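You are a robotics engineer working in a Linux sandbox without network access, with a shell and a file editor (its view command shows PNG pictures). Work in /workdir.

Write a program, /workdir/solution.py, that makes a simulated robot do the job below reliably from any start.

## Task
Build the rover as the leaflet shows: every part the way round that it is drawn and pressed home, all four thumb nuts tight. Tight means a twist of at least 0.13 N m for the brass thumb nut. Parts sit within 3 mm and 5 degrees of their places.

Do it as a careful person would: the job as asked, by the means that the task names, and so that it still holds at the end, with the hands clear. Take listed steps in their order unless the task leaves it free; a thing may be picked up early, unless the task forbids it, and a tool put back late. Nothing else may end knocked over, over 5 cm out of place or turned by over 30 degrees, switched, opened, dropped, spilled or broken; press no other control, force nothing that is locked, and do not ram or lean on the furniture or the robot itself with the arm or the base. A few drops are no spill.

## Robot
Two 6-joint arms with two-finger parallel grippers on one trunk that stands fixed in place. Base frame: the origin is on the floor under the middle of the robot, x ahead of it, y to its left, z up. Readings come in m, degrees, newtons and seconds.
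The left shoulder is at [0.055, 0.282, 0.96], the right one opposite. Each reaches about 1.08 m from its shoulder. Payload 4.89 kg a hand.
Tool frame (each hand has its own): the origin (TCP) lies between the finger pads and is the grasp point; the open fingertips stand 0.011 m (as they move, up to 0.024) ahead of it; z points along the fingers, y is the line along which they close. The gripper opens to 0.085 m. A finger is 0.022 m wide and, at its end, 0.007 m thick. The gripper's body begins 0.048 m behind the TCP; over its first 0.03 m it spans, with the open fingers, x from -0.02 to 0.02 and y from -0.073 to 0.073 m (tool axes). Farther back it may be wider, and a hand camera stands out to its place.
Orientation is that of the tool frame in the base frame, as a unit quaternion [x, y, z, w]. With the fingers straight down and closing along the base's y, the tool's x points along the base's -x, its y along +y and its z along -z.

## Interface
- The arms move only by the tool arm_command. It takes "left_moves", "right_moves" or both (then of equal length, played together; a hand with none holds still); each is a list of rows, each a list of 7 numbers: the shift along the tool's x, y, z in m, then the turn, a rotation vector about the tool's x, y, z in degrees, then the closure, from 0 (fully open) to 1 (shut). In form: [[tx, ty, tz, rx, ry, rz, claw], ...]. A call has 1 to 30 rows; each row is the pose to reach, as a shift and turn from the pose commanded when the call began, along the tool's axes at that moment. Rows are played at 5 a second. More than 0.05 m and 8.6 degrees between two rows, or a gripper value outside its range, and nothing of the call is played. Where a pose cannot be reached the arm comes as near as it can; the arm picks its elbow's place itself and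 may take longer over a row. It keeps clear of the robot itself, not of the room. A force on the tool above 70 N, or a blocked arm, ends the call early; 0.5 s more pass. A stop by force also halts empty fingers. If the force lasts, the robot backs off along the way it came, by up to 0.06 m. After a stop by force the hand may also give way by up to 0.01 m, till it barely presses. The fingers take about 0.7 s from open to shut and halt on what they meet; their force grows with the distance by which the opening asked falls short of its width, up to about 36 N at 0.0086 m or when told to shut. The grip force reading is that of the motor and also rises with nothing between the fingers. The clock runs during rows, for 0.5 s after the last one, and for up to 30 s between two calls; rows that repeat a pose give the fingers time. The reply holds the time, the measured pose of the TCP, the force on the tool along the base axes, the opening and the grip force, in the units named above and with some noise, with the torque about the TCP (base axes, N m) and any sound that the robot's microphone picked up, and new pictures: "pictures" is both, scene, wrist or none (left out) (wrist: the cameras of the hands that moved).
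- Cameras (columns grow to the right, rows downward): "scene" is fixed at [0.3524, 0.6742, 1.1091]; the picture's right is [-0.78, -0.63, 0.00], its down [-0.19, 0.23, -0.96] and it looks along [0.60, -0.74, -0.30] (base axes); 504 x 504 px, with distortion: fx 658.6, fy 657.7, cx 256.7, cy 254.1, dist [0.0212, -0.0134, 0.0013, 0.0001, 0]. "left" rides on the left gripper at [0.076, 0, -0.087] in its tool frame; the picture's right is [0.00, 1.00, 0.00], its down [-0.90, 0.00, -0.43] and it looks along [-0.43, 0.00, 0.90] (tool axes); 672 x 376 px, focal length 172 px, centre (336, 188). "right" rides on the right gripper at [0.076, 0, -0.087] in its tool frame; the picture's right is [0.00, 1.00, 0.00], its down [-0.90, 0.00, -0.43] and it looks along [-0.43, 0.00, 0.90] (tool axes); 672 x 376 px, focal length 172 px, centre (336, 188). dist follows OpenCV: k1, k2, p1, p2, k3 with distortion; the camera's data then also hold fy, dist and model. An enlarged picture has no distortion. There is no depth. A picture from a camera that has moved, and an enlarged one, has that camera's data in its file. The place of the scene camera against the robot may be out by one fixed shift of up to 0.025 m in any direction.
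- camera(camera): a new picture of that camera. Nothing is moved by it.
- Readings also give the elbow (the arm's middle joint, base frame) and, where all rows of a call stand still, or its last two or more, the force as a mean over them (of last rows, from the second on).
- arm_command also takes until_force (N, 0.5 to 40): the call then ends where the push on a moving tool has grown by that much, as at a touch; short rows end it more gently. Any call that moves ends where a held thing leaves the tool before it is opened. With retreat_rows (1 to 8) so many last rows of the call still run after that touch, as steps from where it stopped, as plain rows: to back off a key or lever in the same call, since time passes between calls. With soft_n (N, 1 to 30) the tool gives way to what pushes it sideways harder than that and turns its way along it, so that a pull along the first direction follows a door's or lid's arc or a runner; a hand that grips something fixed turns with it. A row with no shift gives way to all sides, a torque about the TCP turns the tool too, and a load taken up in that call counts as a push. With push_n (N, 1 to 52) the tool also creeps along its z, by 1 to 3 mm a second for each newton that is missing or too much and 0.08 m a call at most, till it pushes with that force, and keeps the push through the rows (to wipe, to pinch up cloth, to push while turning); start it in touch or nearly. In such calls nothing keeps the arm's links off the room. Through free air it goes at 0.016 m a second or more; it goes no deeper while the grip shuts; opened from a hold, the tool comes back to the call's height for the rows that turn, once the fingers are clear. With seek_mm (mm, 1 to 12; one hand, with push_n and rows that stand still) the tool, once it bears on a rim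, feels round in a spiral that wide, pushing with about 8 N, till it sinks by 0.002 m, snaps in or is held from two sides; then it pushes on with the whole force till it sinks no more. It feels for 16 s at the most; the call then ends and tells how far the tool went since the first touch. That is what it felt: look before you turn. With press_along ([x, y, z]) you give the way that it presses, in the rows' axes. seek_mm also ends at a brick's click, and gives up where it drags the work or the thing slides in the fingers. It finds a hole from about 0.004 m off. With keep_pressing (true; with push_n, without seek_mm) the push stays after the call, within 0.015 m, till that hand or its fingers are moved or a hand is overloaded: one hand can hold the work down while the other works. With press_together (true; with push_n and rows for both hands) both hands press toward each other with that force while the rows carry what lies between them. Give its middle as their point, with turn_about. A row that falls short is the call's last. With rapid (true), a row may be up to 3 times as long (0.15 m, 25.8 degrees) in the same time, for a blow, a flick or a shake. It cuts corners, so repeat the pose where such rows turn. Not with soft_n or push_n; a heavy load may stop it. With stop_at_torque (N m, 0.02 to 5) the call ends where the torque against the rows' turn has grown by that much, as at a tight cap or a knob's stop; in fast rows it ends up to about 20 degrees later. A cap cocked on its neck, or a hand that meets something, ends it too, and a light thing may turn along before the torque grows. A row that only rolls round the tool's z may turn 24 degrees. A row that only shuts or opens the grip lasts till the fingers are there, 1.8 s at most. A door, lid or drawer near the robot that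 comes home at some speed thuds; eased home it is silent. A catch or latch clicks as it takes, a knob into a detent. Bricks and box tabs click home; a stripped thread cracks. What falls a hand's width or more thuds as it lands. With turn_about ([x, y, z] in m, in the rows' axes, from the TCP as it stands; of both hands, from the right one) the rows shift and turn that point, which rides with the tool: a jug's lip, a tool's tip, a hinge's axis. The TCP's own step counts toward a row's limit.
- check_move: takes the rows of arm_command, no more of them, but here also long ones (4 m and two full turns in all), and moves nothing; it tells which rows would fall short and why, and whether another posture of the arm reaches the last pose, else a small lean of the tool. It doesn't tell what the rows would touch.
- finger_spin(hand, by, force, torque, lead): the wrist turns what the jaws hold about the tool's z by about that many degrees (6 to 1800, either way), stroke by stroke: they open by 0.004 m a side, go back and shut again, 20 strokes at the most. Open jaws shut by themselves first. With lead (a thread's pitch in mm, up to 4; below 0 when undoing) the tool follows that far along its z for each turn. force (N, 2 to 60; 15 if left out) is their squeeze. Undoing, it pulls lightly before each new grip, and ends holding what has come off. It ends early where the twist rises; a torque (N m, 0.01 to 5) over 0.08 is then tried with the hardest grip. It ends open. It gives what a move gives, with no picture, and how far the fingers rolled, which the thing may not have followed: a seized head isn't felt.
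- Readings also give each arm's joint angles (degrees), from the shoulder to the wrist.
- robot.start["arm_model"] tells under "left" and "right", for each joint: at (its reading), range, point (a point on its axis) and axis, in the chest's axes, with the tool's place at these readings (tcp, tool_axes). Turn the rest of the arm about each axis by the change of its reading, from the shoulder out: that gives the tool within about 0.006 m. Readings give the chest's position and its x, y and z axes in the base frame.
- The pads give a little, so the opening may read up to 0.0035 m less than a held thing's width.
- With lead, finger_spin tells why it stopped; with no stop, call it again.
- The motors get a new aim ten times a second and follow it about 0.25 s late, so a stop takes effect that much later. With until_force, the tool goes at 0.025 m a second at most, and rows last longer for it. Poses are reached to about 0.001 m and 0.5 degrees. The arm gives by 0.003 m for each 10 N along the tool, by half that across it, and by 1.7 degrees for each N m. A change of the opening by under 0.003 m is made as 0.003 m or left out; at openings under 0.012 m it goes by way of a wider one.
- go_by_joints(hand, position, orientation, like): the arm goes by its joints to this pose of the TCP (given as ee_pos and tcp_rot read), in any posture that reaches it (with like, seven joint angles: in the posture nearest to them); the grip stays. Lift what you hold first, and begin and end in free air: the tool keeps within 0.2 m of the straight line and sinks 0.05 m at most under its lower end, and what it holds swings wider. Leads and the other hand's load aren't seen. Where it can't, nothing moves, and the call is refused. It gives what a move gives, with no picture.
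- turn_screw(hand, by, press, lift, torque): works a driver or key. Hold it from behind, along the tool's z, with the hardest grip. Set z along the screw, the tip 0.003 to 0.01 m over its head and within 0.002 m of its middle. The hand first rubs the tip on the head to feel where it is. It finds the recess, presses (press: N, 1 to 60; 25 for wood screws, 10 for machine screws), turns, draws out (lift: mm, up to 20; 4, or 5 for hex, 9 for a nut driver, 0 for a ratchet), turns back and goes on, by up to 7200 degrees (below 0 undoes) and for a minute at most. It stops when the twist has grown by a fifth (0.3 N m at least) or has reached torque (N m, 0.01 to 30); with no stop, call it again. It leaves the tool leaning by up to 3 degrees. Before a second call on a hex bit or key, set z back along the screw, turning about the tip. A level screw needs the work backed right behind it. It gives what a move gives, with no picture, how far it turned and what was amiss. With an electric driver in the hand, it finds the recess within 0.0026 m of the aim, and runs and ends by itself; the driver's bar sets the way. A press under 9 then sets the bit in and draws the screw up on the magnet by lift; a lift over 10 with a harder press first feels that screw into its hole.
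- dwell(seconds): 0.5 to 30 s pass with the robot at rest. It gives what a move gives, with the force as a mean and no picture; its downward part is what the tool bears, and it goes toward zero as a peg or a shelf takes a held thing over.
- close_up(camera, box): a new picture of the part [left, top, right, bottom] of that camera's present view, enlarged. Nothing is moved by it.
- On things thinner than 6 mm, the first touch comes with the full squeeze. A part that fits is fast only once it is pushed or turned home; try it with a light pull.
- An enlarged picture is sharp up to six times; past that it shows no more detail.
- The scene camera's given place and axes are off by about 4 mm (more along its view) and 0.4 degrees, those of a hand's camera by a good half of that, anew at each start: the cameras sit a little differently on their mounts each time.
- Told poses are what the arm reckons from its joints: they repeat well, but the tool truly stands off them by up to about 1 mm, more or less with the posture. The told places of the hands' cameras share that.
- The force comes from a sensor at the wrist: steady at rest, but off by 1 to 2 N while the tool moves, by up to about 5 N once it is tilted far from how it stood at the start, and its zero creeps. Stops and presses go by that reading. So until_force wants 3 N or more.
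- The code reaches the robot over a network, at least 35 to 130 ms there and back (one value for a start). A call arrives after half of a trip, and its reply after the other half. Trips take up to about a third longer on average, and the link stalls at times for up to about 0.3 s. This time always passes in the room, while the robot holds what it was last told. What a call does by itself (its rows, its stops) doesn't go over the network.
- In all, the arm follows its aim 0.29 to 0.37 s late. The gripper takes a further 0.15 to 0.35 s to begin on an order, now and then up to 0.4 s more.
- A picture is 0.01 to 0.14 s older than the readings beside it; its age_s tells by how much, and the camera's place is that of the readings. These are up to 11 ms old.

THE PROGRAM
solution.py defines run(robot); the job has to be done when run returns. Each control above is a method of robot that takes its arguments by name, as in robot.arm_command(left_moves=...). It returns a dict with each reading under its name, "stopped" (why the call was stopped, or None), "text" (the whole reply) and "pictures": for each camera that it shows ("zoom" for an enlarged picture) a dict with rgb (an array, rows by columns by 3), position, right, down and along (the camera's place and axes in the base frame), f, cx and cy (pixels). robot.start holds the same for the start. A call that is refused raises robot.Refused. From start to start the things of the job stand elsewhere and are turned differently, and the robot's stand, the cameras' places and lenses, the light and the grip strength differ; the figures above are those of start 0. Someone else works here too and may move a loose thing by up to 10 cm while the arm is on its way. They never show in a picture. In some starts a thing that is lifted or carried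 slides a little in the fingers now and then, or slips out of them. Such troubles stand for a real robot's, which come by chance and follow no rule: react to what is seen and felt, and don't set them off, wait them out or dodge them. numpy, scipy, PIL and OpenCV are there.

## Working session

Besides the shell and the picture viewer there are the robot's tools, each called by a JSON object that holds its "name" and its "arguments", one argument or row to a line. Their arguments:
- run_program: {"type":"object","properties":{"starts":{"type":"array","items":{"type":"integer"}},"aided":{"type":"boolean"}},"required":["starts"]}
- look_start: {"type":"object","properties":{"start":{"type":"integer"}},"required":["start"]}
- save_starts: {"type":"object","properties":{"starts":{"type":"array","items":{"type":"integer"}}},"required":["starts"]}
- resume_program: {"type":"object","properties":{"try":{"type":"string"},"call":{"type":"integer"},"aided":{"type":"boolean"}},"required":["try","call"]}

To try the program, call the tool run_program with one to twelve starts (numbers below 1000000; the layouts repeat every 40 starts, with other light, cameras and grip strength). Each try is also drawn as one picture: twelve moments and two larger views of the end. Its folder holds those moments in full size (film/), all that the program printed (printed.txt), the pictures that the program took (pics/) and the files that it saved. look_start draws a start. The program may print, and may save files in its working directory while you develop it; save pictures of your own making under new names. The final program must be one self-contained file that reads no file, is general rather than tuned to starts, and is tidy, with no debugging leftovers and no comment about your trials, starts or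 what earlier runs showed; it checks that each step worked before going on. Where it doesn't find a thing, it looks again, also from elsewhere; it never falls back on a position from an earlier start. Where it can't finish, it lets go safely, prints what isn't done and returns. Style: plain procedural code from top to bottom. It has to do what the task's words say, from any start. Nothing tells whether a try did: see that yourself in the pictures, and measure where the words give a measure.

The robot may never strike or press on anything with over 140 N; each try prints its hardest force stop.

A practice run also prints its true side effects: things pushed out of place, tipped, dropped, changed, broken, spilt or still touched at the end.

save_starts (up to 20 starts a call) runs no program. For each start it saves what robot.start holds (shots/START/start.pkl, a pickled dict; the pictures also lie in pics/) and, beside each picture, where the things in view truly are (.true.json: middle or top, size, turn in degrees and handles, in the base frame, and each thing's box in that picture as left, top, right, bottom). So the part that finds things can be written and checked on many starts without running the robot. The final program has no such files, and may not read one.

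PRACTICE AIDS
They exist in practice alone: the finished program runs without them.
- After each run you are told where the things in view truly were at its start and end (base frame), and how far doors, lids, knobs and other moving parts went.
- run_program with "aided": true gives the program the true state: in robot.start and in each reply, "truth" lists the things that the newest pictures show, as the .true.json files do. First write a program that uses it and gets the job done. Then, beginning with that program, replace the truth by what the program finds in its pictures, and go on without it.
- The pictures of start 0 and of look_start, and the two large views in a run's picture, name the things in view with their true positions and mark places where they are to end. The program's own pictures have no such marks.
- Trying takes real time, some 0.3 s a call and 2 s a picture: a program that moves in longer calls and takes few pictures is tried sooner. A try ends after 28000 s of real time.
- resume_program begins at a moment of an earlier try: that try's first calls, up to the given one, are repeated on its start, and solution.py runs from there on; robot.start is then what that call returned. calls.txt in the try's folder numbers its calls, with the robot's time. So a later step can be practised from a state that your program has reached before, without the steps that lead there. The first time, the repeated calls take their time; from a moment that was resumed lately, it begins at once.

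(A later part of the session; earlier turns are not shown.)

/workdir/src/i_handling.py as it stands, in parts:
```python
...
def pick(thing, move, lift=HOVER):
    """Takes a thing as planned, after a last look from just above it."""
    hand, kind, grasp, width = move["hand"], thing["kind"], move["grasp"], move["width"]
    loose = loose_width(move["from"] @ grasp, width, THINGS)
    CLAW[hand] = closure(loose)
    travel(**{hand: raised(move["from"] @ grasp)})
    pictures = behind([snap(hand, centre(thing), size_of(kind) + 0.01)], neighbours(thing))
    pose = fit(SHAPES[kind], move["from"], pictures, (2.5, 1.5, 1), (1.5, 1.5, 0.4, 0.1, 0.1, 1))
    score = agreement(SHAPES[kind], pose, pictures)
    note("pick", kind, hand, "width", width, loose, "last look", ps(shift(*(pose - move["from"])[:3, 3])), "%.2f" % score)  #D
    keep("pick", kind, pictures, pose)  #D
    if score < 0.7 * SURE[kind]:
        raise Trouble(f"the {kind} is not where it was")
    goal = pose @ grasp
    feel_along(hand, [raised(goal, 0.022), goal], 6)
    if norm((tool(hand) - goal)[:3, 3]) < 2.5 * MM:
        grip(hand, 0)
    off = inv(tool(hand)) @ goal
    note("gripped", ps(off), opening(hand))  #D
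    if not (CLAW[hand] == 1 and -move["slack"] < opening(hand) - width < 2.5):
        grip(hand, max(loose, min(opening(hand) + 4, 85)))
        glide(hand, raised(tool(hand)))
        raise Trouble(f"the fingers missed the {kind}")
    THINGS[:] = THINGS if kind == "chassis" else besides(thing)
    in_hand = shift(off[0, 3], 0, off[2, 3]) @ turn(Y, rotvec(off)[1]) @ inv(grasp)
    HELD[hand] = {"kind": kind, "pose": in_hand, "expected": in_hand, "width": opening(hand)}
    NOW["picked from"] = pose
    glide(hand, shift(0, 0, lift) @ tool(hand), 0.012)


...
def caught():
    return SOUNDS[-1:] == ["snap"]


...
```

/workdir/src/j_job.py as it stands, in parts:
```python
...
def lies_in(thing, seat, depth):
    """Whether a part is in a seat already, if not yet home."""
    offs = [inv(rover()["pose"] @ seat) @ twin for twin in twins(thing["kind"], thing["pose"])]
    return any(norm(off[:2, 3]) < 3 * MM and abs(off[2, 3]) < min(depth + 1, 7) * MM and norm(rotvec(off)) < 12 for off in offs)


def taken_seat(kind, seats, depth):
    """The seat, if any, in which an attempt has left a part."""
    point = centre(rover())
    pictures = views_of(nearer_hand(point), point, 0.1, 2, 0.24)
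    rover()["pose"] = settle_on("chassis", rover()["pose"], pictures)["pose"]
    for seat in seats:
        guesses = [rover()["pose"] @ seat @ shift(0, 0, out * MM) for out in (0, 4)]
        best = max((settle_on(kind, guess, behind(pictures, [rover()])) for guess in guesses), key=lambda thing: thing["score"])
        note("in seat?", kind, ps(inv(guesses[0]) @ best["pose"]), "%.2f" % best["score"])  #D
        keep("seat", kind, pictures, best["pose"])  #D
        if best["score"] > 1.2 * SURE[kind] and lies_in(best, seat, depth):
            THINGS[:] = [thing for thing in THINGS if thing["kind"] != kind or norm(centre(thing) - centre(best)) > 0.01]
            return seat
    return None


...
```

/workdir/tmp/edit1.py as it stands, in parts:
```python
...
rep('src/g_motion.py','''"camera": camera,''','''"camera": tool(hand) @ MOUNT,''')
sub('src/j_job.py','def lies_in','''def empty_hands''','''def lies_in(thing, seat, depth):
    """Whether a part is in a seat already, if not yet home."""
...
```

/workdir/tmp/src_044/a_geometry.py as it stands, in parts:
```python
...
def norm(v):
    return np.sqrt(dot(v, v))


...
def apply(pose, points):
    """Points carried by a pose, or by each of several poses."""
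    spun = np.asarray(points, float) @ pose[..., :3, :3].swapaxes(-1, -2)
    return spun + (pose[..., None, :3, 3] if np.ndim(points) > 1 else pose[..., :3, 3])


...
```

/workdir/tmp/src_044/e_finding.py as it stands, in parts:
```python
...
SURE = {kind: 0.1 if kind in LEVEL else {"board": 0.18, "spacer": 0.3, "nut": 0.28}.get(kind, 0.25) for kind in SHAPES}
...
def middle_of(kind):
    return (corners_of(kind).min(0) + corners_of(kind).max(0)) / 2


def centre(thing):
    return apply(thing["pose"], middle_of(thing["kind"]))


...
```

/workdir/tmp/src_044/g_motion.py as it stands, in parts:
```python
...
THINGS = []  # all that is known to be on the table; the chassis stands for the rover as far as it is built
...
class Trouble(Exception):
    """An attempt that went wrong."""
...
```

```bash
cd /workdir && cat src/g_motion.py src/h_survey.py
```

```text
# ---------------------------------------------------------------- moving the arms

NOW = {}  # the robot and its latest readings
CLAW = {hand: 0.0 for hand in HANDS}
HELD = {hand: None for hand in HANDS}  # the part in each hand, with its pose in the tool's frame
WHITE = {hand: 195.0 for hand in HANDS}  # the brightest that each camera has shown
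GAINS = {hand: np.zeros(3, np.float32) for hand in HANDS}
THINGS = []  # all that is known to be on the table; the chassis stands for the rover as far as it is built
SOUNDS = []  # the snaps and pops of the catches, in the order heard
STILL = np.eye(4)


class Trouble(Exception):
    """An attempt that went wrong."""


def ask(control, **arguments):
    """Calls one of the robot's controls, keeps the readings and sees that no part has got away."""
    try:
        NOW.update(getattr(NOW["robot"], control)(**arguments))
    except NOW["robot"].Refused as refusal:
        raise Trouble(f"the robot refused: {refusal}") from None
    SOUNDS.extend(re.findall("snap|pop", " ".join(re.findall("heard:.*", NOW["text"]))))
    for hand, load in HELD.items():
        if load and opening(hand) < load["width"] - 4:
            NOW.update(NOW["robot"].dwell(seconds=1))
            load["width"] = opening(hand)
            HELD[hand] = load if opening(hand) > 2 else None
            NOW["lost between"] = np.linspace(*([*pose[:2, 3], TABLE + 0.02] for pose in (tool(hand), NOW["picked from"])), 3)
            raise Trouble(f"the {load['kind']} slipped in the fingers")
    return NOW["stopped"]


def tool(hand):
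    pose = shift(*NOW[hand + "_ee_pos"])
    pose[:3, :3] = Rotation.from_quat(NOW[hand + "_tcp_rot"]).as_matrix()
    return pose


def opening(hand):
    return NOW[hand + "_opening"] / MM


def force_on(hand):
    return np.array(NOW[hand + "_wrist_force"])


def roll(hand):
    return float(posture(hand, tool(hand))["roll"])


def rows(hand, steps):
    return {hand + "_moves": [[*step[:3, 3].tolist(), *rotvec(step).tolist(), CLAW[hand]] for step in steps]}


def act(hand, steps, **options):
    """Plays steps that are given in the tool's frame; returns why they were stopped, if they were."""
    return ask("arm_command", pictures="none", **rows(hand, steps), **options)


def play(paths, **options):
    """Moves hands together through their lists of poses; returns why they were stopped, if they were."""
    count = max(len(path) for path in paths.values())
    paths = {hand: [tool(hand), *path, *path[-1:] * (count - len(path))] for hand, path in paths.items()}
    for first in range(0, count, 30):
        moves = {}
        for hand, path in paths.items():
            moves.update(rows(hand, inv(path[first]) @ np.array(path[first + 1 : first + 31])))
        if ask("arm_command", pictures="none", **moves, **options):
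            break
    return NOW["stopped"]


def grip(hand, width):
    """Sets the fingers to a width in mm; zero shuts them with full force."""
    CLAW[hand] = closure(width)
    act(hand, [STILL])


def sweep(hand, start, end, step, degrees=8.0, eased=False):
    """Poses on the straight way to the end, with the wrist rolling the way round that it can."""
    change = inv(start) @ end
    tip = swing(Z, change[:3, 2])
    twist = heading((inv(tip) @ change)[:3, 0])
    twist += 360 * round((posture(hand, end)["roll"] - posture(hand, start)["roll"] - twist) / 360)
    length = max(norm(change[:3, 3]) / step, np.hypot(norm(rotvec(tip)), twist) / degrees)
    shares = np.linspace(0, 1, int(np.ceil(length * (1.5 if eased else 1) + 0.01)) + 1)[1:]
    shares = shares**2 * (3 - 2 * shares) if eased else shares
    return [placed(start @ turn(rotvec(tip), s) @ turn(Z, twist * s), apply(start, s * change[:3, 3])) for s in shares]


def outer_points(hand):
    """Points that bound the gripper and what it holds."""
    points = [solid["corners"] for solid in gripper_shape(85) + gripper_shape(0)[:2]]
    if HELD[hand]:
        points.append(apply(HELD[hand]["pose"], corners_of(HELD[hand]["kind"])))
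    return np.vstack(points)


def airspace():
    """Height maps of what the arms must pass over on their way: the leaflet, and all else up to the tallest thing."""
    tops = [apply(thing["pose"], corners_of(thing["kind"]))[:, 2].max() for thing in THINGS if thing["kind"] != "leaflet"]
    return NOW["leaflet"], max([TABLE + 0.06, *tops]) + 0.015


def aloft(hand, tools):
    """Whether the arm can take each of these poses, well clear of all things."""
    ground, roof = airspace()
    spots = apply(np.array(tools), outer_points(hand))
    clear = (spots[..., 2] > np.maximum(ground[(*cells(spots), -1)] - 0.04, roof)).all(1)
    return clear & (strain(ground, hand, np.array(tools), 1.0) < np.inf)


def route(hand, goal):
    """Rapid rows to a pose: up, across at a safe height and down."""
    start = tool(hand)
    shoulder = np.array([0.06, 0.42 * SIDE[hand], 0])
    for rise, reach in sorted(itertools.product(np.arange(0.8, 1.15, 0.01), np.arange(1.1, 0.6, -0.03)), key=lambda p: p[0] - p[1]):
        ends = []
        for pose in (start, goal):
            out = (pose[:3, 3] - shoulder) * [1, 1, 0]
            ends.append(placed(pose, shoulder + unit(out) * min(norm(out), reach) + Z * max(pose[2, 3], rise)))
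        if aloft(hand, ends).all() and aloft(hand, sweep(hand, *ends, 0.04, 15)).all():
            break
    else:
        raise Trouble("no clear way for the arm")
    path = []
    for a, b, step in ((start, ends[0], 0.04), (*ends, 0.03 if HELD[hand] else 0.12), (ends[1], goal, 0.04)):
        if abs(a - b).max() > 1e-4:
            path += sweep(hand, a, b, step, 24, eased=True)
    return path + [goal]


def travel(**goals):
    """Takes hands to poses through free air; a hand that isn't named gets out of the way, one given None stays."""
    for hand in HANDS:
        if hand not in goals and norm((tool(hand) - PARKING[hand])[:3, 3]) > 0.03:
            goals[hand] = PARKING[hand]
            if goals.get(OTHER[hand]) is not None and norm((tool(hand) - goals[OTHER[hand]])[:2, 3]) < 0.3:
                play({hand: route(hand, goals.pop(hand))}, rapid=True)
    goals = {hand: goal for hand, goal in goals.items() if goal is not None}
    stopped = play({hand: route(hand, goal) for hand, goal in goals.items()}, rapid=True)
    short = [hand for hand, goal in goals.items() if norm((tool(hand) - goal)[:3, 3]) > 0.012]
    for hand in short:
        if angle(goals[hand][:3, 2], -Z) > 20:
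            UNREACHED[hand].append(goals[hand])
    if stopped or short:
        raise Trouble("the arm did not get there")


def glide(hand, goal, step=0.02, **options):
    """A short, straight move."""
    return play({hand: sweep(hand, tool(hand), goal, step)}, **options)


def feel_along(hand, poses, force):
    """Goes slowly through poses, till the tool touches something with a force."""
    starts = [tool(hand), *poses]
    return play({hand: [pose for a, b in zip(starts, poses) for pose in sweep(hand, a, b, 0.005, 3)]}, until_force=force)


# ---------------------------------------------------------------- looking


def picture_of(hand, box):
    """An enlarged picture of a part of a hand camera's view."""
    shot = NOW["robot"].close_up(camera=hand, box=[float(side) for side in box])["pictures"]["zoom"]
    rgb = cv2.GaussianBlur(shot["rgb"].astype(np.float32), (0, 0), 0.7)
    WHITE[hand] = max(WHITE[hand], float(cv2.blur(rgb.mean(-1), (5, 5)).max()))
    return {
        "hand": hand,
        "camera": tool(hand) @ MOUNT,
        "f": shot["f"],
        "centre": np.array([shot["cx"], shot["cy"]]),
        "rgb": balanced(rgb * max(1.0, 250 / WHITE[hand]), GAINS[hand]),
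        "blockers": [(gripper_shape(round(opening(hand))), tool(hand))],
    }


def snap(hand, point, radius):
    """An enlarged picture of what lies within a radius of a point."""
    seen = apply(inv(tool(hand) @ MOUNT), point)
    whole = np.array([336, 188])
    half = whole * np.clip(172 * radius / seen[2] / 188, 1 / 6, 1)
    middle = np.clip(whole + 172 * seen[:2] / seen[2], half, 2 * whole - half)
    return picture_of(hand, [*middle - half, *middle + half])


def panorama(hand):
    """Four enlarged pictures of the view above the fingers, joined into one."""
    def joined(a, b, axis):
        gain = np.sqrt(np.median((a.take(-1, axis) + 1) / (b.take(0, axis) + 1)))
        return np.concatenate([a / gain, b * gain], axis)

    tiles = [picture_of(hand, [u, v, u + 192, v + 107]) for v in (0, 107) for u in (144, 336)]
    a, b, c, d = (tile["rgb"] for tile in tiles)
    return {**tiles[0], "rgb": joined(joined(a, b, 1), joined(c, d, 1), 0)}


def views_of(hand, point, radius, count, distance=0.2):
    """Pictures of a place from several sides."""
    toward = heading(point - [0.06, 0.42 * SIDE[hand], 0])
    tools = np.array([tool_down(yaw, lean, toward) for lean in (0, 12, 24, 36) for yaw in range(0, 360, 15)])
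    tools = np.array([placed(pose, point - apply(pose @ MOUNT, far * Z)) for far in (distance, distance + 0.05) for pose in tools])
    sights, rolls = (tools @ MOUNT)[:, :3, 2], posture(hand, tools)["roll"]
    costs = np.where(aloft(hand, tools), strain(NOW["leaflet"], hand, tools), np.inf) + angle(tools[:, :3, 2], -Z) / 30
    costs += np.maximum(angle(sights, -Z) - 35, 0) / 10 + (norm(tools[:, :3, 3] - point) - distance) / 0.03
    if costs.min() == np.inf:
        raise Trouble("the place is out of reach")
    CLAW[hand] = CLAW[hand] if HELD[hand] else 0.0
    pictures = []
    for _ in range(count):
        best = np.argmin(costs + abs(rolls - roll(hand)) / 200)
        costs += np.maximum(44 - angle(sights, sights[best]), 0) / 6
        travel(**{hand: tools[best]})
        pictures.append(snap(hand, point, radius))
    return pictures


# ---------------------------------------------------------------- keeping track of the things

BUILT = []  # kind and seat of each part that is in the rover


def of_kind(kind):
    return [thing for thing in THINGS if thing["kind"] == kind]


def rover():
    return of_kind("chassis")[0]


def besides(thing):
    return [other for other in THINGS if other is not thing]


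def built_in():
    return [{"kind": kind, "pose": rover()["pose"] @ seat} for kind, seat in BUILT]


def still_loose(kind):
    return COUNT[kind] - [built for built, _ in BUILT].count(kind)


def behind(pictures, things):
    """The pictures, with these things counted among what may hide others."""
    return [{**picture, "blockers": picture["blockers"] + [(SHAPES[t["kind"]], t["pose"]) for t in things]} for picture in pictures]


def neighbours(thing):
    """The things near enough to hide some of a thing."""
    near = [t for t in besides(thing) if norm(centre(t) - centre(thing)) < size_of(t["kind"]) + size_of(thing["kind"]) + 0.02]
    return [t for t in near if t["kind"] != "leaflet"]


def find_fixtures():
    """Finds the trays, the leaflet and the chassis from high up."""
    area = np.array([0.78, 0, 0.75]), np.array([0.3, 0.5])
    for x, y in ((0.7, 0.2), (0.62, 0.16), (0.74, 0.25)):
        travel(**{hand: placed(tool_down(0, 15), [x, y * SIDE[hand], 1.12]) for hand in HANDS})
        pictures = [picture_of(hand, [112, 0, 560, 251]) for hand in HANDS]
        for hand, picture in zip(HANDS, pictures):
            gains = balance(picture)
            GAINS[hand] += gains
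            picture["rgb"] = balanced(picture["rgb"], gains)
        found = discover("tan tray", pictures, area, [])
        if found:
            found.append(find_leaflet(found[0]["pose"], pictures))
            NOW["leaflet"] = ground_of(found[1:])
            for kind in ("white tray", "chassis"):
                found += discover(kind, pictures, area, found)
        if len(found) == 4:
            THINGS[:] = found
            BENCH.update({"middle": (found[0]["pose"] + found[2]["pose"])[:3, 3] / 2, "half width": 0.6})
            return
    raise Trouble("the trays and the chassis were not found")


def calibrate_camera(hand):
    """Finds how a camera sits on its mount, from views of the chassis all round."""
    pictures = views_of(hand, centre(rover()), 0.1, 3, 0.22)
    rover()["pose"] = settle_on("chassis", rover()["pose"], pictures[:1])["pose"]
    calibrate(hand, rover(), pictures)
    scores = [agreement(SHAPES["chassis"], rover()["pose"], [picture]) for picture in pictures]
    note("calibrated", hand, ps(CORRECTION[hand]), ps(rover()["pose"]), np.round(scores, 2))  #D
    if min(scores) < max(SURE["chassis"], 0.5 * max(scores)):
        CORRECTION[hand] = np.eye(4)
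        raise Trouble("the chassis was not where it had been")


def station(hand, point, yaw):
    """A pose that has the camera as near over a point as the arm can."""
    for back in np.arange(0, 0.3, 0.005):
        pose = tool_down(yaw, min(12, 240 * back))
        pose = placed(pose, point - back * X - apply(pose, MOUNT[:3, 3]))
        if aloft(hand, [pose])[0] and posture(hand, pose)["stretch"] < 0.8:
            break
    return pose


def missing(kind):
    return still_loose(kind) - len(of_kind(kind))


def is_new(thing):
    return missing(thing["kind"]) > 0 and not any(overlap(thing, other) for other in THINGS + built_in())


def admit(things):
    """Counts in the things that are well borne out; returns those that are worth a closer look."""
    for thing in things:
        if thing["score"] > 1.15 * SURE[thing["kind"]] and is_new(thing):
            THINGS.append(thing)
    return [thing for thing in things if thing["score"] > 0.65 * SURE[thing["kind"]] and is_new(thing)]


def take_stock(offset=0.0):
    """Looks over the whole bench; keeps the things that are still in their places and finds the others anew."""
    CLAW.update(left=0.0, right=0.0)
    middle, pictures = BENCH["middle"], []
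    for y in (-0.15, 0, 0.15):
        spots = {hand: np.array([middle[0] + offset, middle[1] + y + SIDE[hand] * (0.25 + abs(offset) / 2), 1.07]) for hand in HANDS}
        travel(**{hand: station(hand, spots[hand], -90 * SIDE[hand]) for hand in HANDS})
        pictures += [panorama(hand) for hand in HANDS]
    area = middle + 0.015 * Z, np.array([0.22, 0.48]) + abs(offset)
    earlier = [thing for thing in THINGS if thing["kind"] not in LEVEL]
    THINGS[:] = [thing for thing in THINGS if thing["kind"] in LEVEL]
    for tray in trays_among(THINGS):
        solids, views = SHAPES[tray["kind"]], showing(pictures, centre(tray))
        poses = [fit(solids, shift(*0.018 * way) @ tray["pose"], views, (8, 5, 3, 1.5), FLAT) for way in (0 * X, X, -X, Y, -Y)]
        tray["pose"] = max(poses, key=lambda pose: agreement(solids, pose, views))
    found = [settle_on("chassis", rover()["pose"], pictures), *discover("chassis", pictures, area, [])]
    rover()["pose"] = max(found, key=lambda thing: thing["score"])["pose"]
    keep("stock", "chassis", pictures, rover()["pose"], earlier=earlier)  #D
    note("rover in stock", ps(rover()["pose"]), np.round([thing["score"] for thing in found], 2))  #D
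    doubtful = admit([settle_on(thing["kind"], thing["pose"], pictures, THINGS) for thing in earlier])
    for kind in [*LOOKS, "spacer"]:
        if missing(kind):
            doubtful += admit(candidates(kind, pictures, area, THINGS + built_in(), missing(kind) + 1))[:4]
    note("stock", *["%s %.0f" % (t["kind"][:3], 100 * t["score"]) for t in THINGS], "| doubtful", *["%s %.0f" % (t["kind"][:3], 100 * t["score"]) for t in doubtful if is_new(t)])  #D
    for thing in sorted(doubtful, key=lambda thing: -thing["score"]):
        if is_new(thing):
            THINGS.append(thing)
            try:
                examine(thing)
            except Trouble:
                THINGS[:] = besides(thing)


def search(kind):
    """Looks closely for a part that may lie any way up: along the way that it was carried, and on the rover."""
    for point in [*NOW.get("lost between", [BENCH["middle"]]), centre(rover())]:
        if not of_kind(kind):
            pictures = behind(views_of(nearer_hand(point), point, 0.11, 3, 0.24), [rover()])
            THINGS.extend(discover(kind, pictures, (point, 0.12), THINGS + built_in(), tumbled=True))
            keep("search", kind, pictures, THINGS[-1]["pose"])  #D
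    if not of_kind(kind):
        raise Trouble(f"the {kind} was not found")


def nearer_hand(point):
    return "left" if point[1] > 0 else "right"


def levelled(thing, pictures):
    """The thing, set exactly level if it is nearly so and the pictures allow it."""
    solids, pose = SHAPES[thing["kind"]], thing["pose"]
    up = max((sign * axis for axis in pose[:3, :3].T for sign in (-1, 1)), key=lambda axis: axis[2])
    level = fit(solids, placed(swing(up, Z) @ pose, pose[:3, 3]), pictures, (1.5, 1), (5, 5, 5, 0.001, 0.001, 5))
    suits = angle(up, Z) < 9 and agreement(solids, level, pictures) > 0.96 * thing["score"]
    return level if suits else pose


def examine(thing):
    """Looks at a thing from two sides and puts its pose right."""
    kind, point, known = thing["kind"], centre(thing), besides(thing) + built_in()
    views = views_of(nearer_hand(point), point, size_of(kind) + 0.025, 2, max(0.2, 2.2 * size_of(kind)))
    pictures = behind(views, neighbours(thing))
    found = [settle_on(kind, thing["pose"], pictures, known)]
    if kind in ("nut", "bumper") or found[0]["score"] < 2 * SURE[kind]:
        found += discover(kind, pictures, (point, 0.03), known)
    if kind not in LEVEL and max(candidate["score"] for candidate in found) < 1.7 * SURE[kind]:
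        found += discover(kind, pictures, (point, 0.04), known, tumbled=True)
    best = max(found, key=lambda candidate: candidate["score"])
    if kind == "bumper":  # its long edges fit anywhere along them
        slid = [settle_on(kind, best["pose"] @ shift(x * MM), pictures, known) for x in (-28, -14, 14, 28)]
        best = max([best, *slid], key=lambda candidate: candidate["score"])
    if kind in ("nut", "deck", "board", "battery"):
        best = right_way_round(best, pictures, known)
    note("examine", kind, ps(thing["pose"]), "->", ps(levelled(best, pictures)), np.round([f["score"] for f in found], 2))  #D
    keep("examine", kind, pictures, best["pose"])  #D
    if best["score"] < SURE[kind] or any(overlap(best, part) for part in built_in()):
        THINGS[:] = THINGS if kind in LEVEL else besides(thing)
        raise Trouble(f"the {kind} is not where it was")
    thing.update(pose=levelled(best, pictures), score=best["score"])
    for other in neighbours(thing):
        if other is not rover():
            spread = (2, 2, 0.001, 0.001, 0.001, 0.5) if other["kind"] in LEVEL else (1.5, 1.5, 1.5, 1, 1, 1)
            other["pose"] = fit(SHAPES[other["kind"]], other["pose"], behind(views, [thing]), (3, 2, 1), spread)
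```

```bash
cd /workdir && cat src/a_geometry.py src/b_solids.py src/c_parts.py
```

```text
import functools
import itertools
import re

import cv2
import numpy as np
from scipy import ndimage
from scipy.spatial import ConvexHull
from scipy.spatial.transform import Rotation

# ---------------------------------------------------------------- frames

MM = 0.001
X, Y, Z = np.eye(3)
inv = np.linalg.inv


def dot(a, b):
    return (np.asarray(a, float) * b).sum(-1)


def norm(v):
    return np.sqrt(dot(v, v))


def unit(v):
    return np.asarray(v, float) / np.maximum(norm(v), 1e-12)[..., None]


def shift(x=0.0, y=0.0, z=0.0):
    pose = np.eye(4)
    pose[:3, 3] = x, y, z
    return pose


def turn(axis, degrees):
    pose = np.eye(4)
    pose[:3, :3] = cv2.Rodrigues(np.radians(degrees) * np.asarray(axis, float))[0]
    return pose


def placed(pose, point):
    """The same orientation, at another point."""
    pose = pose.copy()
    pose[:3, 3] = point
    return pose


def apply(pose, points):
    """Points carried by a pose, or by each of several poses."""
    spun = np.asarray(points, float) @ pose[..., :3, :3].swapaxes(-1, -2)
    return spun + (pose[..., None, :3, 3] if np.ndim(points) > 1 else pose[..., :3, 3])


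def rotvec(pose):
    return np.degrees(Rotation.from_matrix(pose[:3, :3]).as_rotvec())


def swing(a, b):
    """The smallest turn that takes direction a to direction b."""
    axis = np.cross(a, b)
    return turn(unit(axis) if norm(axis) > 1e-9 else X, angle(a, b))


def heading(v):
    return np.degrees(np.arctan2(v[1], v[0]))


def angle(a, b):
    return np.degrees(np.arctan2(norm(np.cross(a, b)), dot(a, b)))


DOWN = turn(Y, 180)


def tool_down(yaw, lean=0.0, toward=0.0):
    """Fingers down, rolled by yaw, then leant so that they point a little toward a heading."""
    axis = np.array([np.sin(np.radians(toward)), -np.cos(np.radians(toward)), 0.0])
    return turn(axis, lean) @ turn(Z, yaw) @ DOWN


# ---------------------------------------------------------------- arm kinematics

HANDS = ("left", "right")
SIDE = {"left": 1.0, "right": -1.0}
OTHER = {"left": "right", "right": "left"}


def posture(hand, poses):
    """The elbow-up arm for tool poses: stretch (m), wrist angles (degrees) and the middles of the wrist's joints."""
    side = SIDE[hand]
    base = np.array([0.06, 0.42 * side, 0.96])
    y, z = poses[..., :3, 1], poses[..., :3, 2]
    wrist = poses[..., :3, 3] - 0.242 * z
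    to_wrist = wrist - base
    swivel = np.arctan2(to_wrist[..., 1], to_wrist[..., 0]) + side * np.arcsin(np.minimum(1, 0.134 / norm(to_wrist[..., :2])))
    ahead = np.stack([np.cos(swivel), np.sin(swivel), 0 * swivel], -1)
    across = np.cross(Z, ahead)
    link = unit(np.cross(z, across))
    knuckle = wrist - 0.1 * link
    forearm = knuckle + side * 0.127 * across
    zero = np.cross(link, z)
    return {
        "stretch": np.hypot(dot(knuckle - base, ahead), knuckle[..., 2] - base[2]),
        "yaw": np.degrees(np.arcsin(np.clip(dot(z, across), -1, 1))),
        "roll": np.degrees(np.arctan2(dot(np.cross(zero, y), z), dot(zero, y))),
        "joints": np.stack([wrist, knuckle, forearm], -2),
    }


# ---------------------------------------------------------------- shapes (sizes in mm)


def hull(colour, corners):
    """A convex solid: its faces, and its edges with the faces on either side."""
    corners = np.asarray(corners, float) * MM
    shell = ConvexHull(corners)
    planes, face = np.unique(np.round(shell.equations, 7), axis=0, return_inverse=True)
    own, opposite = np.nonzero(face[:, None] < face[shell.neighbors])
    sides = planes[np.stack([face[own], face[shell.neighbors[own, opposite]]], 1), :3]
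    middle = (corners.min(0) + corners.max(0)) / 2
    return {
        "colour": colour,
        "corners": corners,
        "triangles": shell.simplices,
        "normals": planes[:, :3],
        "offsets": -planes[:, 3],
        "edges": shell.simplices[own[:, None], (opposite[:, None] + [1, 2]) % 3],
        "sides": sides,
        "crisp": (sides[:, 0] * sides[:, 1]).sum(1) < 0.6,
        "middle": middle,
        "radius": norm(corners - middle).max(),
    }


def block(colour, x, y, z, bevel=0.0):
    """A box; each of x, y, z is a span, or a width about zero."""
    spans = np.array([(-v / 2, v / 2) if np.isscalar(v) else v for v in (x, y, z)], float)
    signs = np.array([[a, b, c] for a in (-1, 1) for b in (-1, 1) for c in (-1, 1)])
    half = abs(spans[:, 1] - spans[:, 0]) / 2
    insets = bevel * (1 - np.eye(3)) if bevel else np.zeros((1, 3))
    return hull(colour, np.vstack([spans.mean(1) + signs * (half - inset) for inset in insets]))


def rod(colour, profile, axis=2, at=(0, 0), facets=20):
    """A round solid about an axis, from (place along the axis, diameter) pairs."""
    around = np.linspace(0, 2 * np.pi, facets, endpoint=False)
    circle = np.stack([np.cos(around), np.sin(around)], 1) / (1 + np.cos(np.pi / facets))
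    return hull(colour, np.vstack([np.insert(at + circle * width, axis, place, 1) for place, width in profile]))


def frame(colour, at, inner, wall, z, lead=0.8):
    """Four walls round a rectangular socket, with a lead-in at the top."""
    (x, y), (a, b) = at, np.array(inner) / 2
    section = [(0, z[0]), (0, z[1] - lead), (lead, z[1]), (wall, z[1]), (wall, z[0])]
    sides = [[(1, 1), (1, -1)], [(-1, 1), (-1, -1)], [(1, 1), (-1, 1)], [(1, -1), (-1, -1)]]
    return [hull(colour, [[x + u * (a + d), y + v * (b + d), h] for d, h in section for u, v in ends]) for ends in sides]


def plate(colour, width, length, z, radius):
    """A flat plate with rounded corners."""
    arc = np.radians(np.linspace(0, 90, 5))
    quarter = np.stack([np.cos(arc), np.sin(arc)], 1) * radius + [width / 2 - radius, length / 2 - radius]
    return hull(colour, [[a * x, b * y, h] for x, y in quarter for a in (-1, 1) for b in (-1, 1) for h in z])


def cast(solids, origin, rays):
    """Where unit rays first meet the solids: distance, index of the solid (-1 for none) and face normal."""
    depth, which, facing = np.full(len(rays), np.inf), np.full(len(rays), -1), np.zeros((len(rays), 3))
    for index, solid in enumerate(solids):
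        to_middle = solid["middle"] - origin
        near = np.flatnonzero(to_middle @ to_middle - (rays @ to_middle) ** 2 < solid["radius"] ** 2)
        if not len(near):
            continue
        slope = rays[near] @ solid["normals"].T + 1e-12
        reach = (solid["offsets"] - solid["normals"] @ origin) / slope
        entries = np.where(slope < 0, reach, -np.inf)
        entry = entries.max(1)
        hit = (entry > 0) & (entry < np.where(slope > 0, reach, np.inf).min(1)) & (entry < depth[near])
        depth[near[hit]], which[near[hit]] = entry[hit], index
        facing[near[hit]] = solid["normals"][entries[hit].argmax(1)]
    return depth, which, facing


def moved(solids, pose):
    """The solids, put at a pose."""
    spin = pose[:3, :3].T
    return [
        {
            **solid,
            "corners": apply(pose, solid["corners"]),
            "middle": apply(pose, solid["middle"]),
            "normals": solid["normals"] @ spin,
            "offsets": solid["offsets"] + solid["normals"] @ spin @ pose[:3, 3],
            "sides": solid["sides"] @ spin,
        }
        for solid in solids
    ]


def skin(solids, spacing):
    """Points all over the solids' surfaces."""
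    points = [solid["corners"] for solid in solids]
    for a, b, c in np.vstack([solid["corners"][solid["triangles"]] for solid in solids]):
        count = int(1.5 * norm([a - b, b - c, c - a]).max() / spacing) + 1
        u, v = np.array(np.tril_indices(count + 1))[..., None] / count
        points.append(a + u * (b - a) + v * (c - b))
    points = np.vstack(points)
    return points[np.unique(np.round(points / spacing) @ [1e6, 1e3, 1], return_index=True)[1]]


# ---------------------------------------------------------------- the kit
# Each part is described as it sits in the rover: y forward, z up.

TABLE = 0.74
POSTS = [(-37, -76), (37, -76), (-37, 42), (37, 42)]
RIM = np.array([0.1083, 0.1383])  # from a tray's middle to the middle of its rims


def chassis_shape():
    solids = [plate("black", 107.7, 175.7, (14, 17), 10), block("steel", 24, (-49, -43), (17, 17.3))]
    solids += frame("black", (0, -26), (27.2, 49.2), 2.4, (17, 23))
    solids += frame("black", (0, 76), (40.5, 8.5), 2.4, (17, 24))
    for x, colour in ((41, "red"), (-41, "blue")):
        solids += frame("black", (x, -26), (19.5, 66.5), 2.4, (17, 23))
        solids.append(block(colour, (x - 8.5, x + 8.5), (-57, -39), (17, 17.3)))
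    for post in POSTS:
        solids.append(rod("black", [(17, 4.8), (44, 4.8)], at=post, facets=10))
        solids.append(rod("steel", [(44, 4.9), (52.3, 4.9), (53, 3.4)], at=post, facets=10))
    return solids


def battery_shape():
    def section(y, inset):
        rim = [(12 - inset, 8.5 - inset), (13 - inset, 7.5 - inset)]
        return [[a * x, y, 8.5 + b * z] for x, z in rim for a in (-1, 1) for b in (-1, 1)]

    return [
        hull("orange", section(-12.6, 0) + section(23, 0) + section(24, 1)),
        hull("black", section(-12.6, 0) + section(-20, 0) + section(-21, 1)),
        rod("steel", [(-24, 7.8), (-21, 7.8)], 1, (6.2, 8.5), 8),
        rod("steel", [(-24, 5.2), (-21, 5.2)], 1, (-6.2, 8.5), 8),
    ]


def motor_shape(colour, side):
    return [
        block("yellow", 19, (-9, 33), (0, 22.5), 1),
        block("yellow", 19, (-33, -9), (0, 3), 0.5),
        rod("steel", [(-24, 18.6), (-9, 18.6)], 1, (0, 12)),
        rod(colour, [(-33, 16), (-31.5, 18.6), (-24, 18.6)], 1, (0, 12)),
        rod("black", [(side * 9.5, 5.6), (side * 9.55, 5.6)], 0, (20, 11), 12),
    ]


def wheel_shape():
    """About the z axis, the axle pointing down."""
    return [
        rod("black", [(-10, 52.3), (-7.8, 56), (7.8, 56), (10, 52.3)], facets=32),
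        rod("yellow", [(-10.1, 42), (10.1, 42)], facets=24),
        rod("yellow", [(-15, 9.2), (-10.1, 9.2)], facets=12),
        rod("steel", [(-26, 3.4), (-25.2, 5), (-15, 5)], facets=12),
    ]


def deck_shape():
    solids = [block("teal", 96, 160, (0, 3))]
    solids += [rod("", [(-0.05, 6), (3.05, 6)], at=(x, y + 8), facets=12) for x, y in POSTS]
    solids += frame("black", (0, -6), (12.6, 40.6), 3, (3, 14)) + frame("black", (0, 70), (14.6, 8.6), 2.2, (3, 11))
    return solids + [rod("black", [(3, 14.6), (10, 14.6)], at=(0, -64)), rod("", [(9, 8.4), (10.05, 8.4)], at=(0, -64))]


def board_shape():
    return [
        plate("red", 42.2, 58, (0, 1.6), 1.5),
        block("black", 12, 40, (-10, 0)),
        block("steel", 12, (-30, -16), (1.6, 11.6), 0.3),
        block("black", 12.5, (0, 12), (1.6, 2.5)),
        block("black", (18.2, 20.6), (-20, 26), (1.6, 10.2)),
        block("black", (-20.6, -18.2), (-20, 26), (1.6, 10.2)),
    ]


def sensor_shape():
    solids = [block("black", 14, 8, (-7, 0), 0.4), block("black", 20.4, 13, (0, 3.8), 0.3)]
    solids.append(block("blue", 44.8, (-5.3, -3.9), (3.8, 24)))
    for x in (-13, 13):
        solids += [rod("steel", [(-3.9, 16), (8.2, 16)], 1, (x, 14)), rod("black", [(8, 12), (8.25, 12)], 1, (x, 14))]
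    return solids


def tray_shape(colour):
    return [block(colour, 213, 273, (0, 5))] + frame(colour, (0, 0), (213, 273), 3.7, (0, 10))


def white_tray_shape():
    pegs = [rod("black", [(5, 4), (15, 4)], at=(x, -11), facets=8) for x in (-80, -30, 20, 70)]
    return tray_shape("white") + pegs + [block("black", (x - 3, x + 3), (34, 126), (5, 17)) for x in (-45, 45)]


def tan_tray_shape():
    solids = tray_shape("tan") + [rod("black", [(5, 14.6), (12, 14.6)], at=(30, 105))]
    solids += frame("black", (-50, 105), (14.6, 8.6), 2.2, (5, 13)) + frame("black", (-45, 5), (40.8, 8.8), 2.5, (5, 12))
    return solids + frame("black", (68, -50), (12.8, 40.8), 2.8, (5, 16.5))


SHAPES = {
    "chassis": chassis_shape(),
    "bumper": [block("red", 84, 15, (0, 12), 1.3), block("red", 40, 8, (-6, 0), 0.3)],
    "battery": battery_shape(),
    "red motor": motor_shape("red", 1),
    "blue motor": motor_shape("blue", -1),
    "wheel": wheel_shape(),
    "spacer": [rod("white", [(-14, 12.9), (14, 12.9)]), rod("black", [(-14.05, 5.7), (14.05, 5.7)], facets=12)],
    "deck": deck_shape(),
    "nut": [
        rod("brass", [(3, 19.7), (11, 19.7)]),
        rod("brass", [(0, 13), (3, 13)]),
        rod("", [(-0.05, 6.5), (11.05, 5.4)], facets=12),
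    ],
    "board": board_shape(),
    "lamp": [
        rod("black", [(-6.2, 6.4), (-5.5, 7.8), (0, 7.8)], facets=12),
        rod("black", [(0, 17.8), (5, 17.8)]),
        rod("amber", [(5, 17), (16, 16.6), (20.6, 12.1)]),
    ],
    "sensor": sensor_shape(),
    "white tray": white_tray_shape(),
    "tan tray": tan_tray_shape(),
    "leaflet": [hull("white", [[x, y, z] for x, z in ((0, 0), (160, 300), (170, 0)) for y in (-209, 209)])],
}


# ---------------------------------------------------------------- the gripper


def fingertip(opening):
    """How far the fingertips stand ahead of the TCP at an opening (both in mm)."""
    return np.sqrt(57.5**2 - (opening / 2 - 5.7) ** 2) - 33.6


def closure(opening):
    """The claw value that gives an opening in mm."""
    return float(np.interp(opening, [0, 13.2, 25.2, 43.2, 60, 85.2], [1, 0.85, 0.7, 0.5, 0.3, 0]))


@functools.cache
def gripper_shape(opening):
    """The two pads first, then the links, the body and the camera, in the tool's frame."""
    a, t = opening / 2, fingertip(opening)
    knee = np.array([0.62 * a + 9.7, 0.62 * t - 57])
    links = [
        (7.5, [(a + 7, t - 6), (a + 11.5, t - 7), (a + 13.5, t - 13), (a + 13.5, t - 50), (a + 7, t - 50)]),
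        (13.5, [(a + 1.5, t - 42), (a + 8, t - 38), (a + 28, t - 44), (a + 32, t - 51), (a + 26, t - 58), (a + 3, t - 52)]),
        (13.5, [(a + 2, t - 46), (a + 14, t - 46), (19, -78), (8, -78)]),
        (17.8, [knee + [-6.5, 3], knee + [6.5, 3], (7, -84), (20, -84)]),
        (11, [(a + 20, t - 52), (a + 32, t - 50), (0.4 * a + 59, t - 96), (0.4 * a + 52, t - 103), (28, -92), (28, -76)]),
    ]
    pad = [(7.5, t), (10, t - 1), (11, t - 3.5), (11, t - 37.5)]
    solids = [hull("black", [[b * x, s * y, z] for x, z in pad for b in (-1, 1) for y in (a, a + 7.3)]) for s in (-1, 1)]
    solids += [hull("black", [[b * x, s * y, z] for y, z in side for b in (-1, 1)]) for x, side in links for s in (-1, 1)]
    return solids + [
        hull("black", [[b * 17, s * y, z] for y, z in ((18, -48), (40, -76), (38, -100)) for b in (-1, 1) for s in (-1, 1)]),
        rod("black", [(-96, 66), (-101, 76), (-190, 78)], facets=12),
        block("black", (-54, -30), 33, (-119, -81)),
        hull("black", [[x, y, z] for x, z in ((36, -115), (36, -127), (75, -100), (75, -111)) for y in (-7, 7)]),
        hull("black", [[x, y, z] for x, z in ((65, -92), (86, -81), (99, -104), (77, -116)) for y in (-16, 16)]),
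    ]
```

```bash
cd /workdir && cat dev/ed.py && cat dev/build.py && python - <<'EOF'
import re
p='src/i_handling.py'
s=open(p).read()
old='''    if score < 0.7 * SURE[kind]:
        raise Trouble(f"the {kind} has turned in the fingers")'''
new='''    if score < (0.1 if kind == "lamp" else 0.7 * SURE[kind]):  # the fingers hide most of the lamp
        raise Trouble(f"the {kind} has turned in the fingers")'''
assert s.count(old)==1
s=s.replace(old,new)
open(p,'w').write(s)
p='src/j_job.py'
s=open(p).read()
old='''        if best["score"] > 1.2 * SURE[kind] and lies_in(best, seat, depth):
            THINGS[:] = [thing for thing in THINGS if thing["kind"] != kind or norm(centre(thing) - centre(best)) > 0.01]
            return seat'''
new='''        if (caught() and len(seats) == 1) or (best["score"] > 1.2 * SURE[kind] and lies_in(best, seat, depth)):
            point = apply(guesses[0], middle_of(kind))
            THINGS[:] = [thing for thing in THINGS if thing["kind"] != kind or norm(centre(thing) - point) > 0.015]
            return seat'''
assert s.count(old)==1
s=s.replace(old,new)
open(p,'w').write(s)
EOF
grep -n "SURE = " -A6 src/*.py; grep -n "def centre" -A4 src/*.py; grep -n "def middle_of" -A4 src/*.py
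```

```text
def sub(p, a, b, new):
    s=open(p).read(); i=s.index(a); j=s.index(b,i) if b else len(s); open(p,'w').write(s[:i]+new+s[j:])
def rep(p, a, b):
    s=open(p).read(); assert s.count(a)==1,(s.count(a),a); open(p,'w').write(s.replace(a,b))
"""build.py final | dev [state.pkl [experiment.py]]"""
import sys,glob,base64,re
src=''.join(open(f).read() for f in sorted(glob.glob('/workdir/src/*.py')))
if sys.argv[1]=='final':
    src=''.join(l for l in src.splitlines(True) if not l.rstrip().endswith('#D'))
else:
    st=sys.argv[2] if len(sys.argv)>2 and sys.argv[2]!='-' else None
    src+='\nSTATE=%r\nCALLS0=%d\n'%(base64.b64encode(open(st,'rb').read()).decode() if st else '',int(re.search(r'state_(\d+)',st).group(1)) if st else 0)
    src+='RESYNC=%r\n'%(sys.argv[1]=='sync')+open('/workdir/dev/wrap.py').read()
    if len(sys.argv)>3: src+='\n'+open(sys.argv[3]).read()
compile(src,'solution.py','exec')
open('/workdir/solution.py','w').write(src)
src/e_finding.py:24:SURE = {kind: 0.1 if kind in LEVEL else {"board": 0.18, "spacer": 0.3, "nut": 0.28}.get(kind, 0.25) for kind in SHAPES}
src/e_finding.py-25-FREE, FLAT = (20, 20, 20, 30, 30, 30), (20, 20, 0.001, 0.001, 0.001, 30)
src/e_finding.py-26-
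src/e_finding.py-27-
src/e_finding.py-28-@functools.cache
src/e_finding.py-29-def corners_of(kind):
src/e_finding.py-30-    points = np.vstack([solid["corners"] for solid in SHAPES[kind]])
src/e_finding.py:38:def centre(thing):
src/e_finding.py-39-    return apply(thing["pose"], middle_of(thing["kind"]))
src/e_finding.py-40-
src/e_finding.py-41-
src/e_finding.py-42-def size_of(kind):
src/e_finding.py:34:def middle_of(kind):
src/e_finding.py-35-    return (corners_of(kind).min(0) + corners_of(kind).max(0)) / 2
src/e_finding.py-36-
src/e_finding.py-37-
src/e_finding.py-38-def centre(thing):
```

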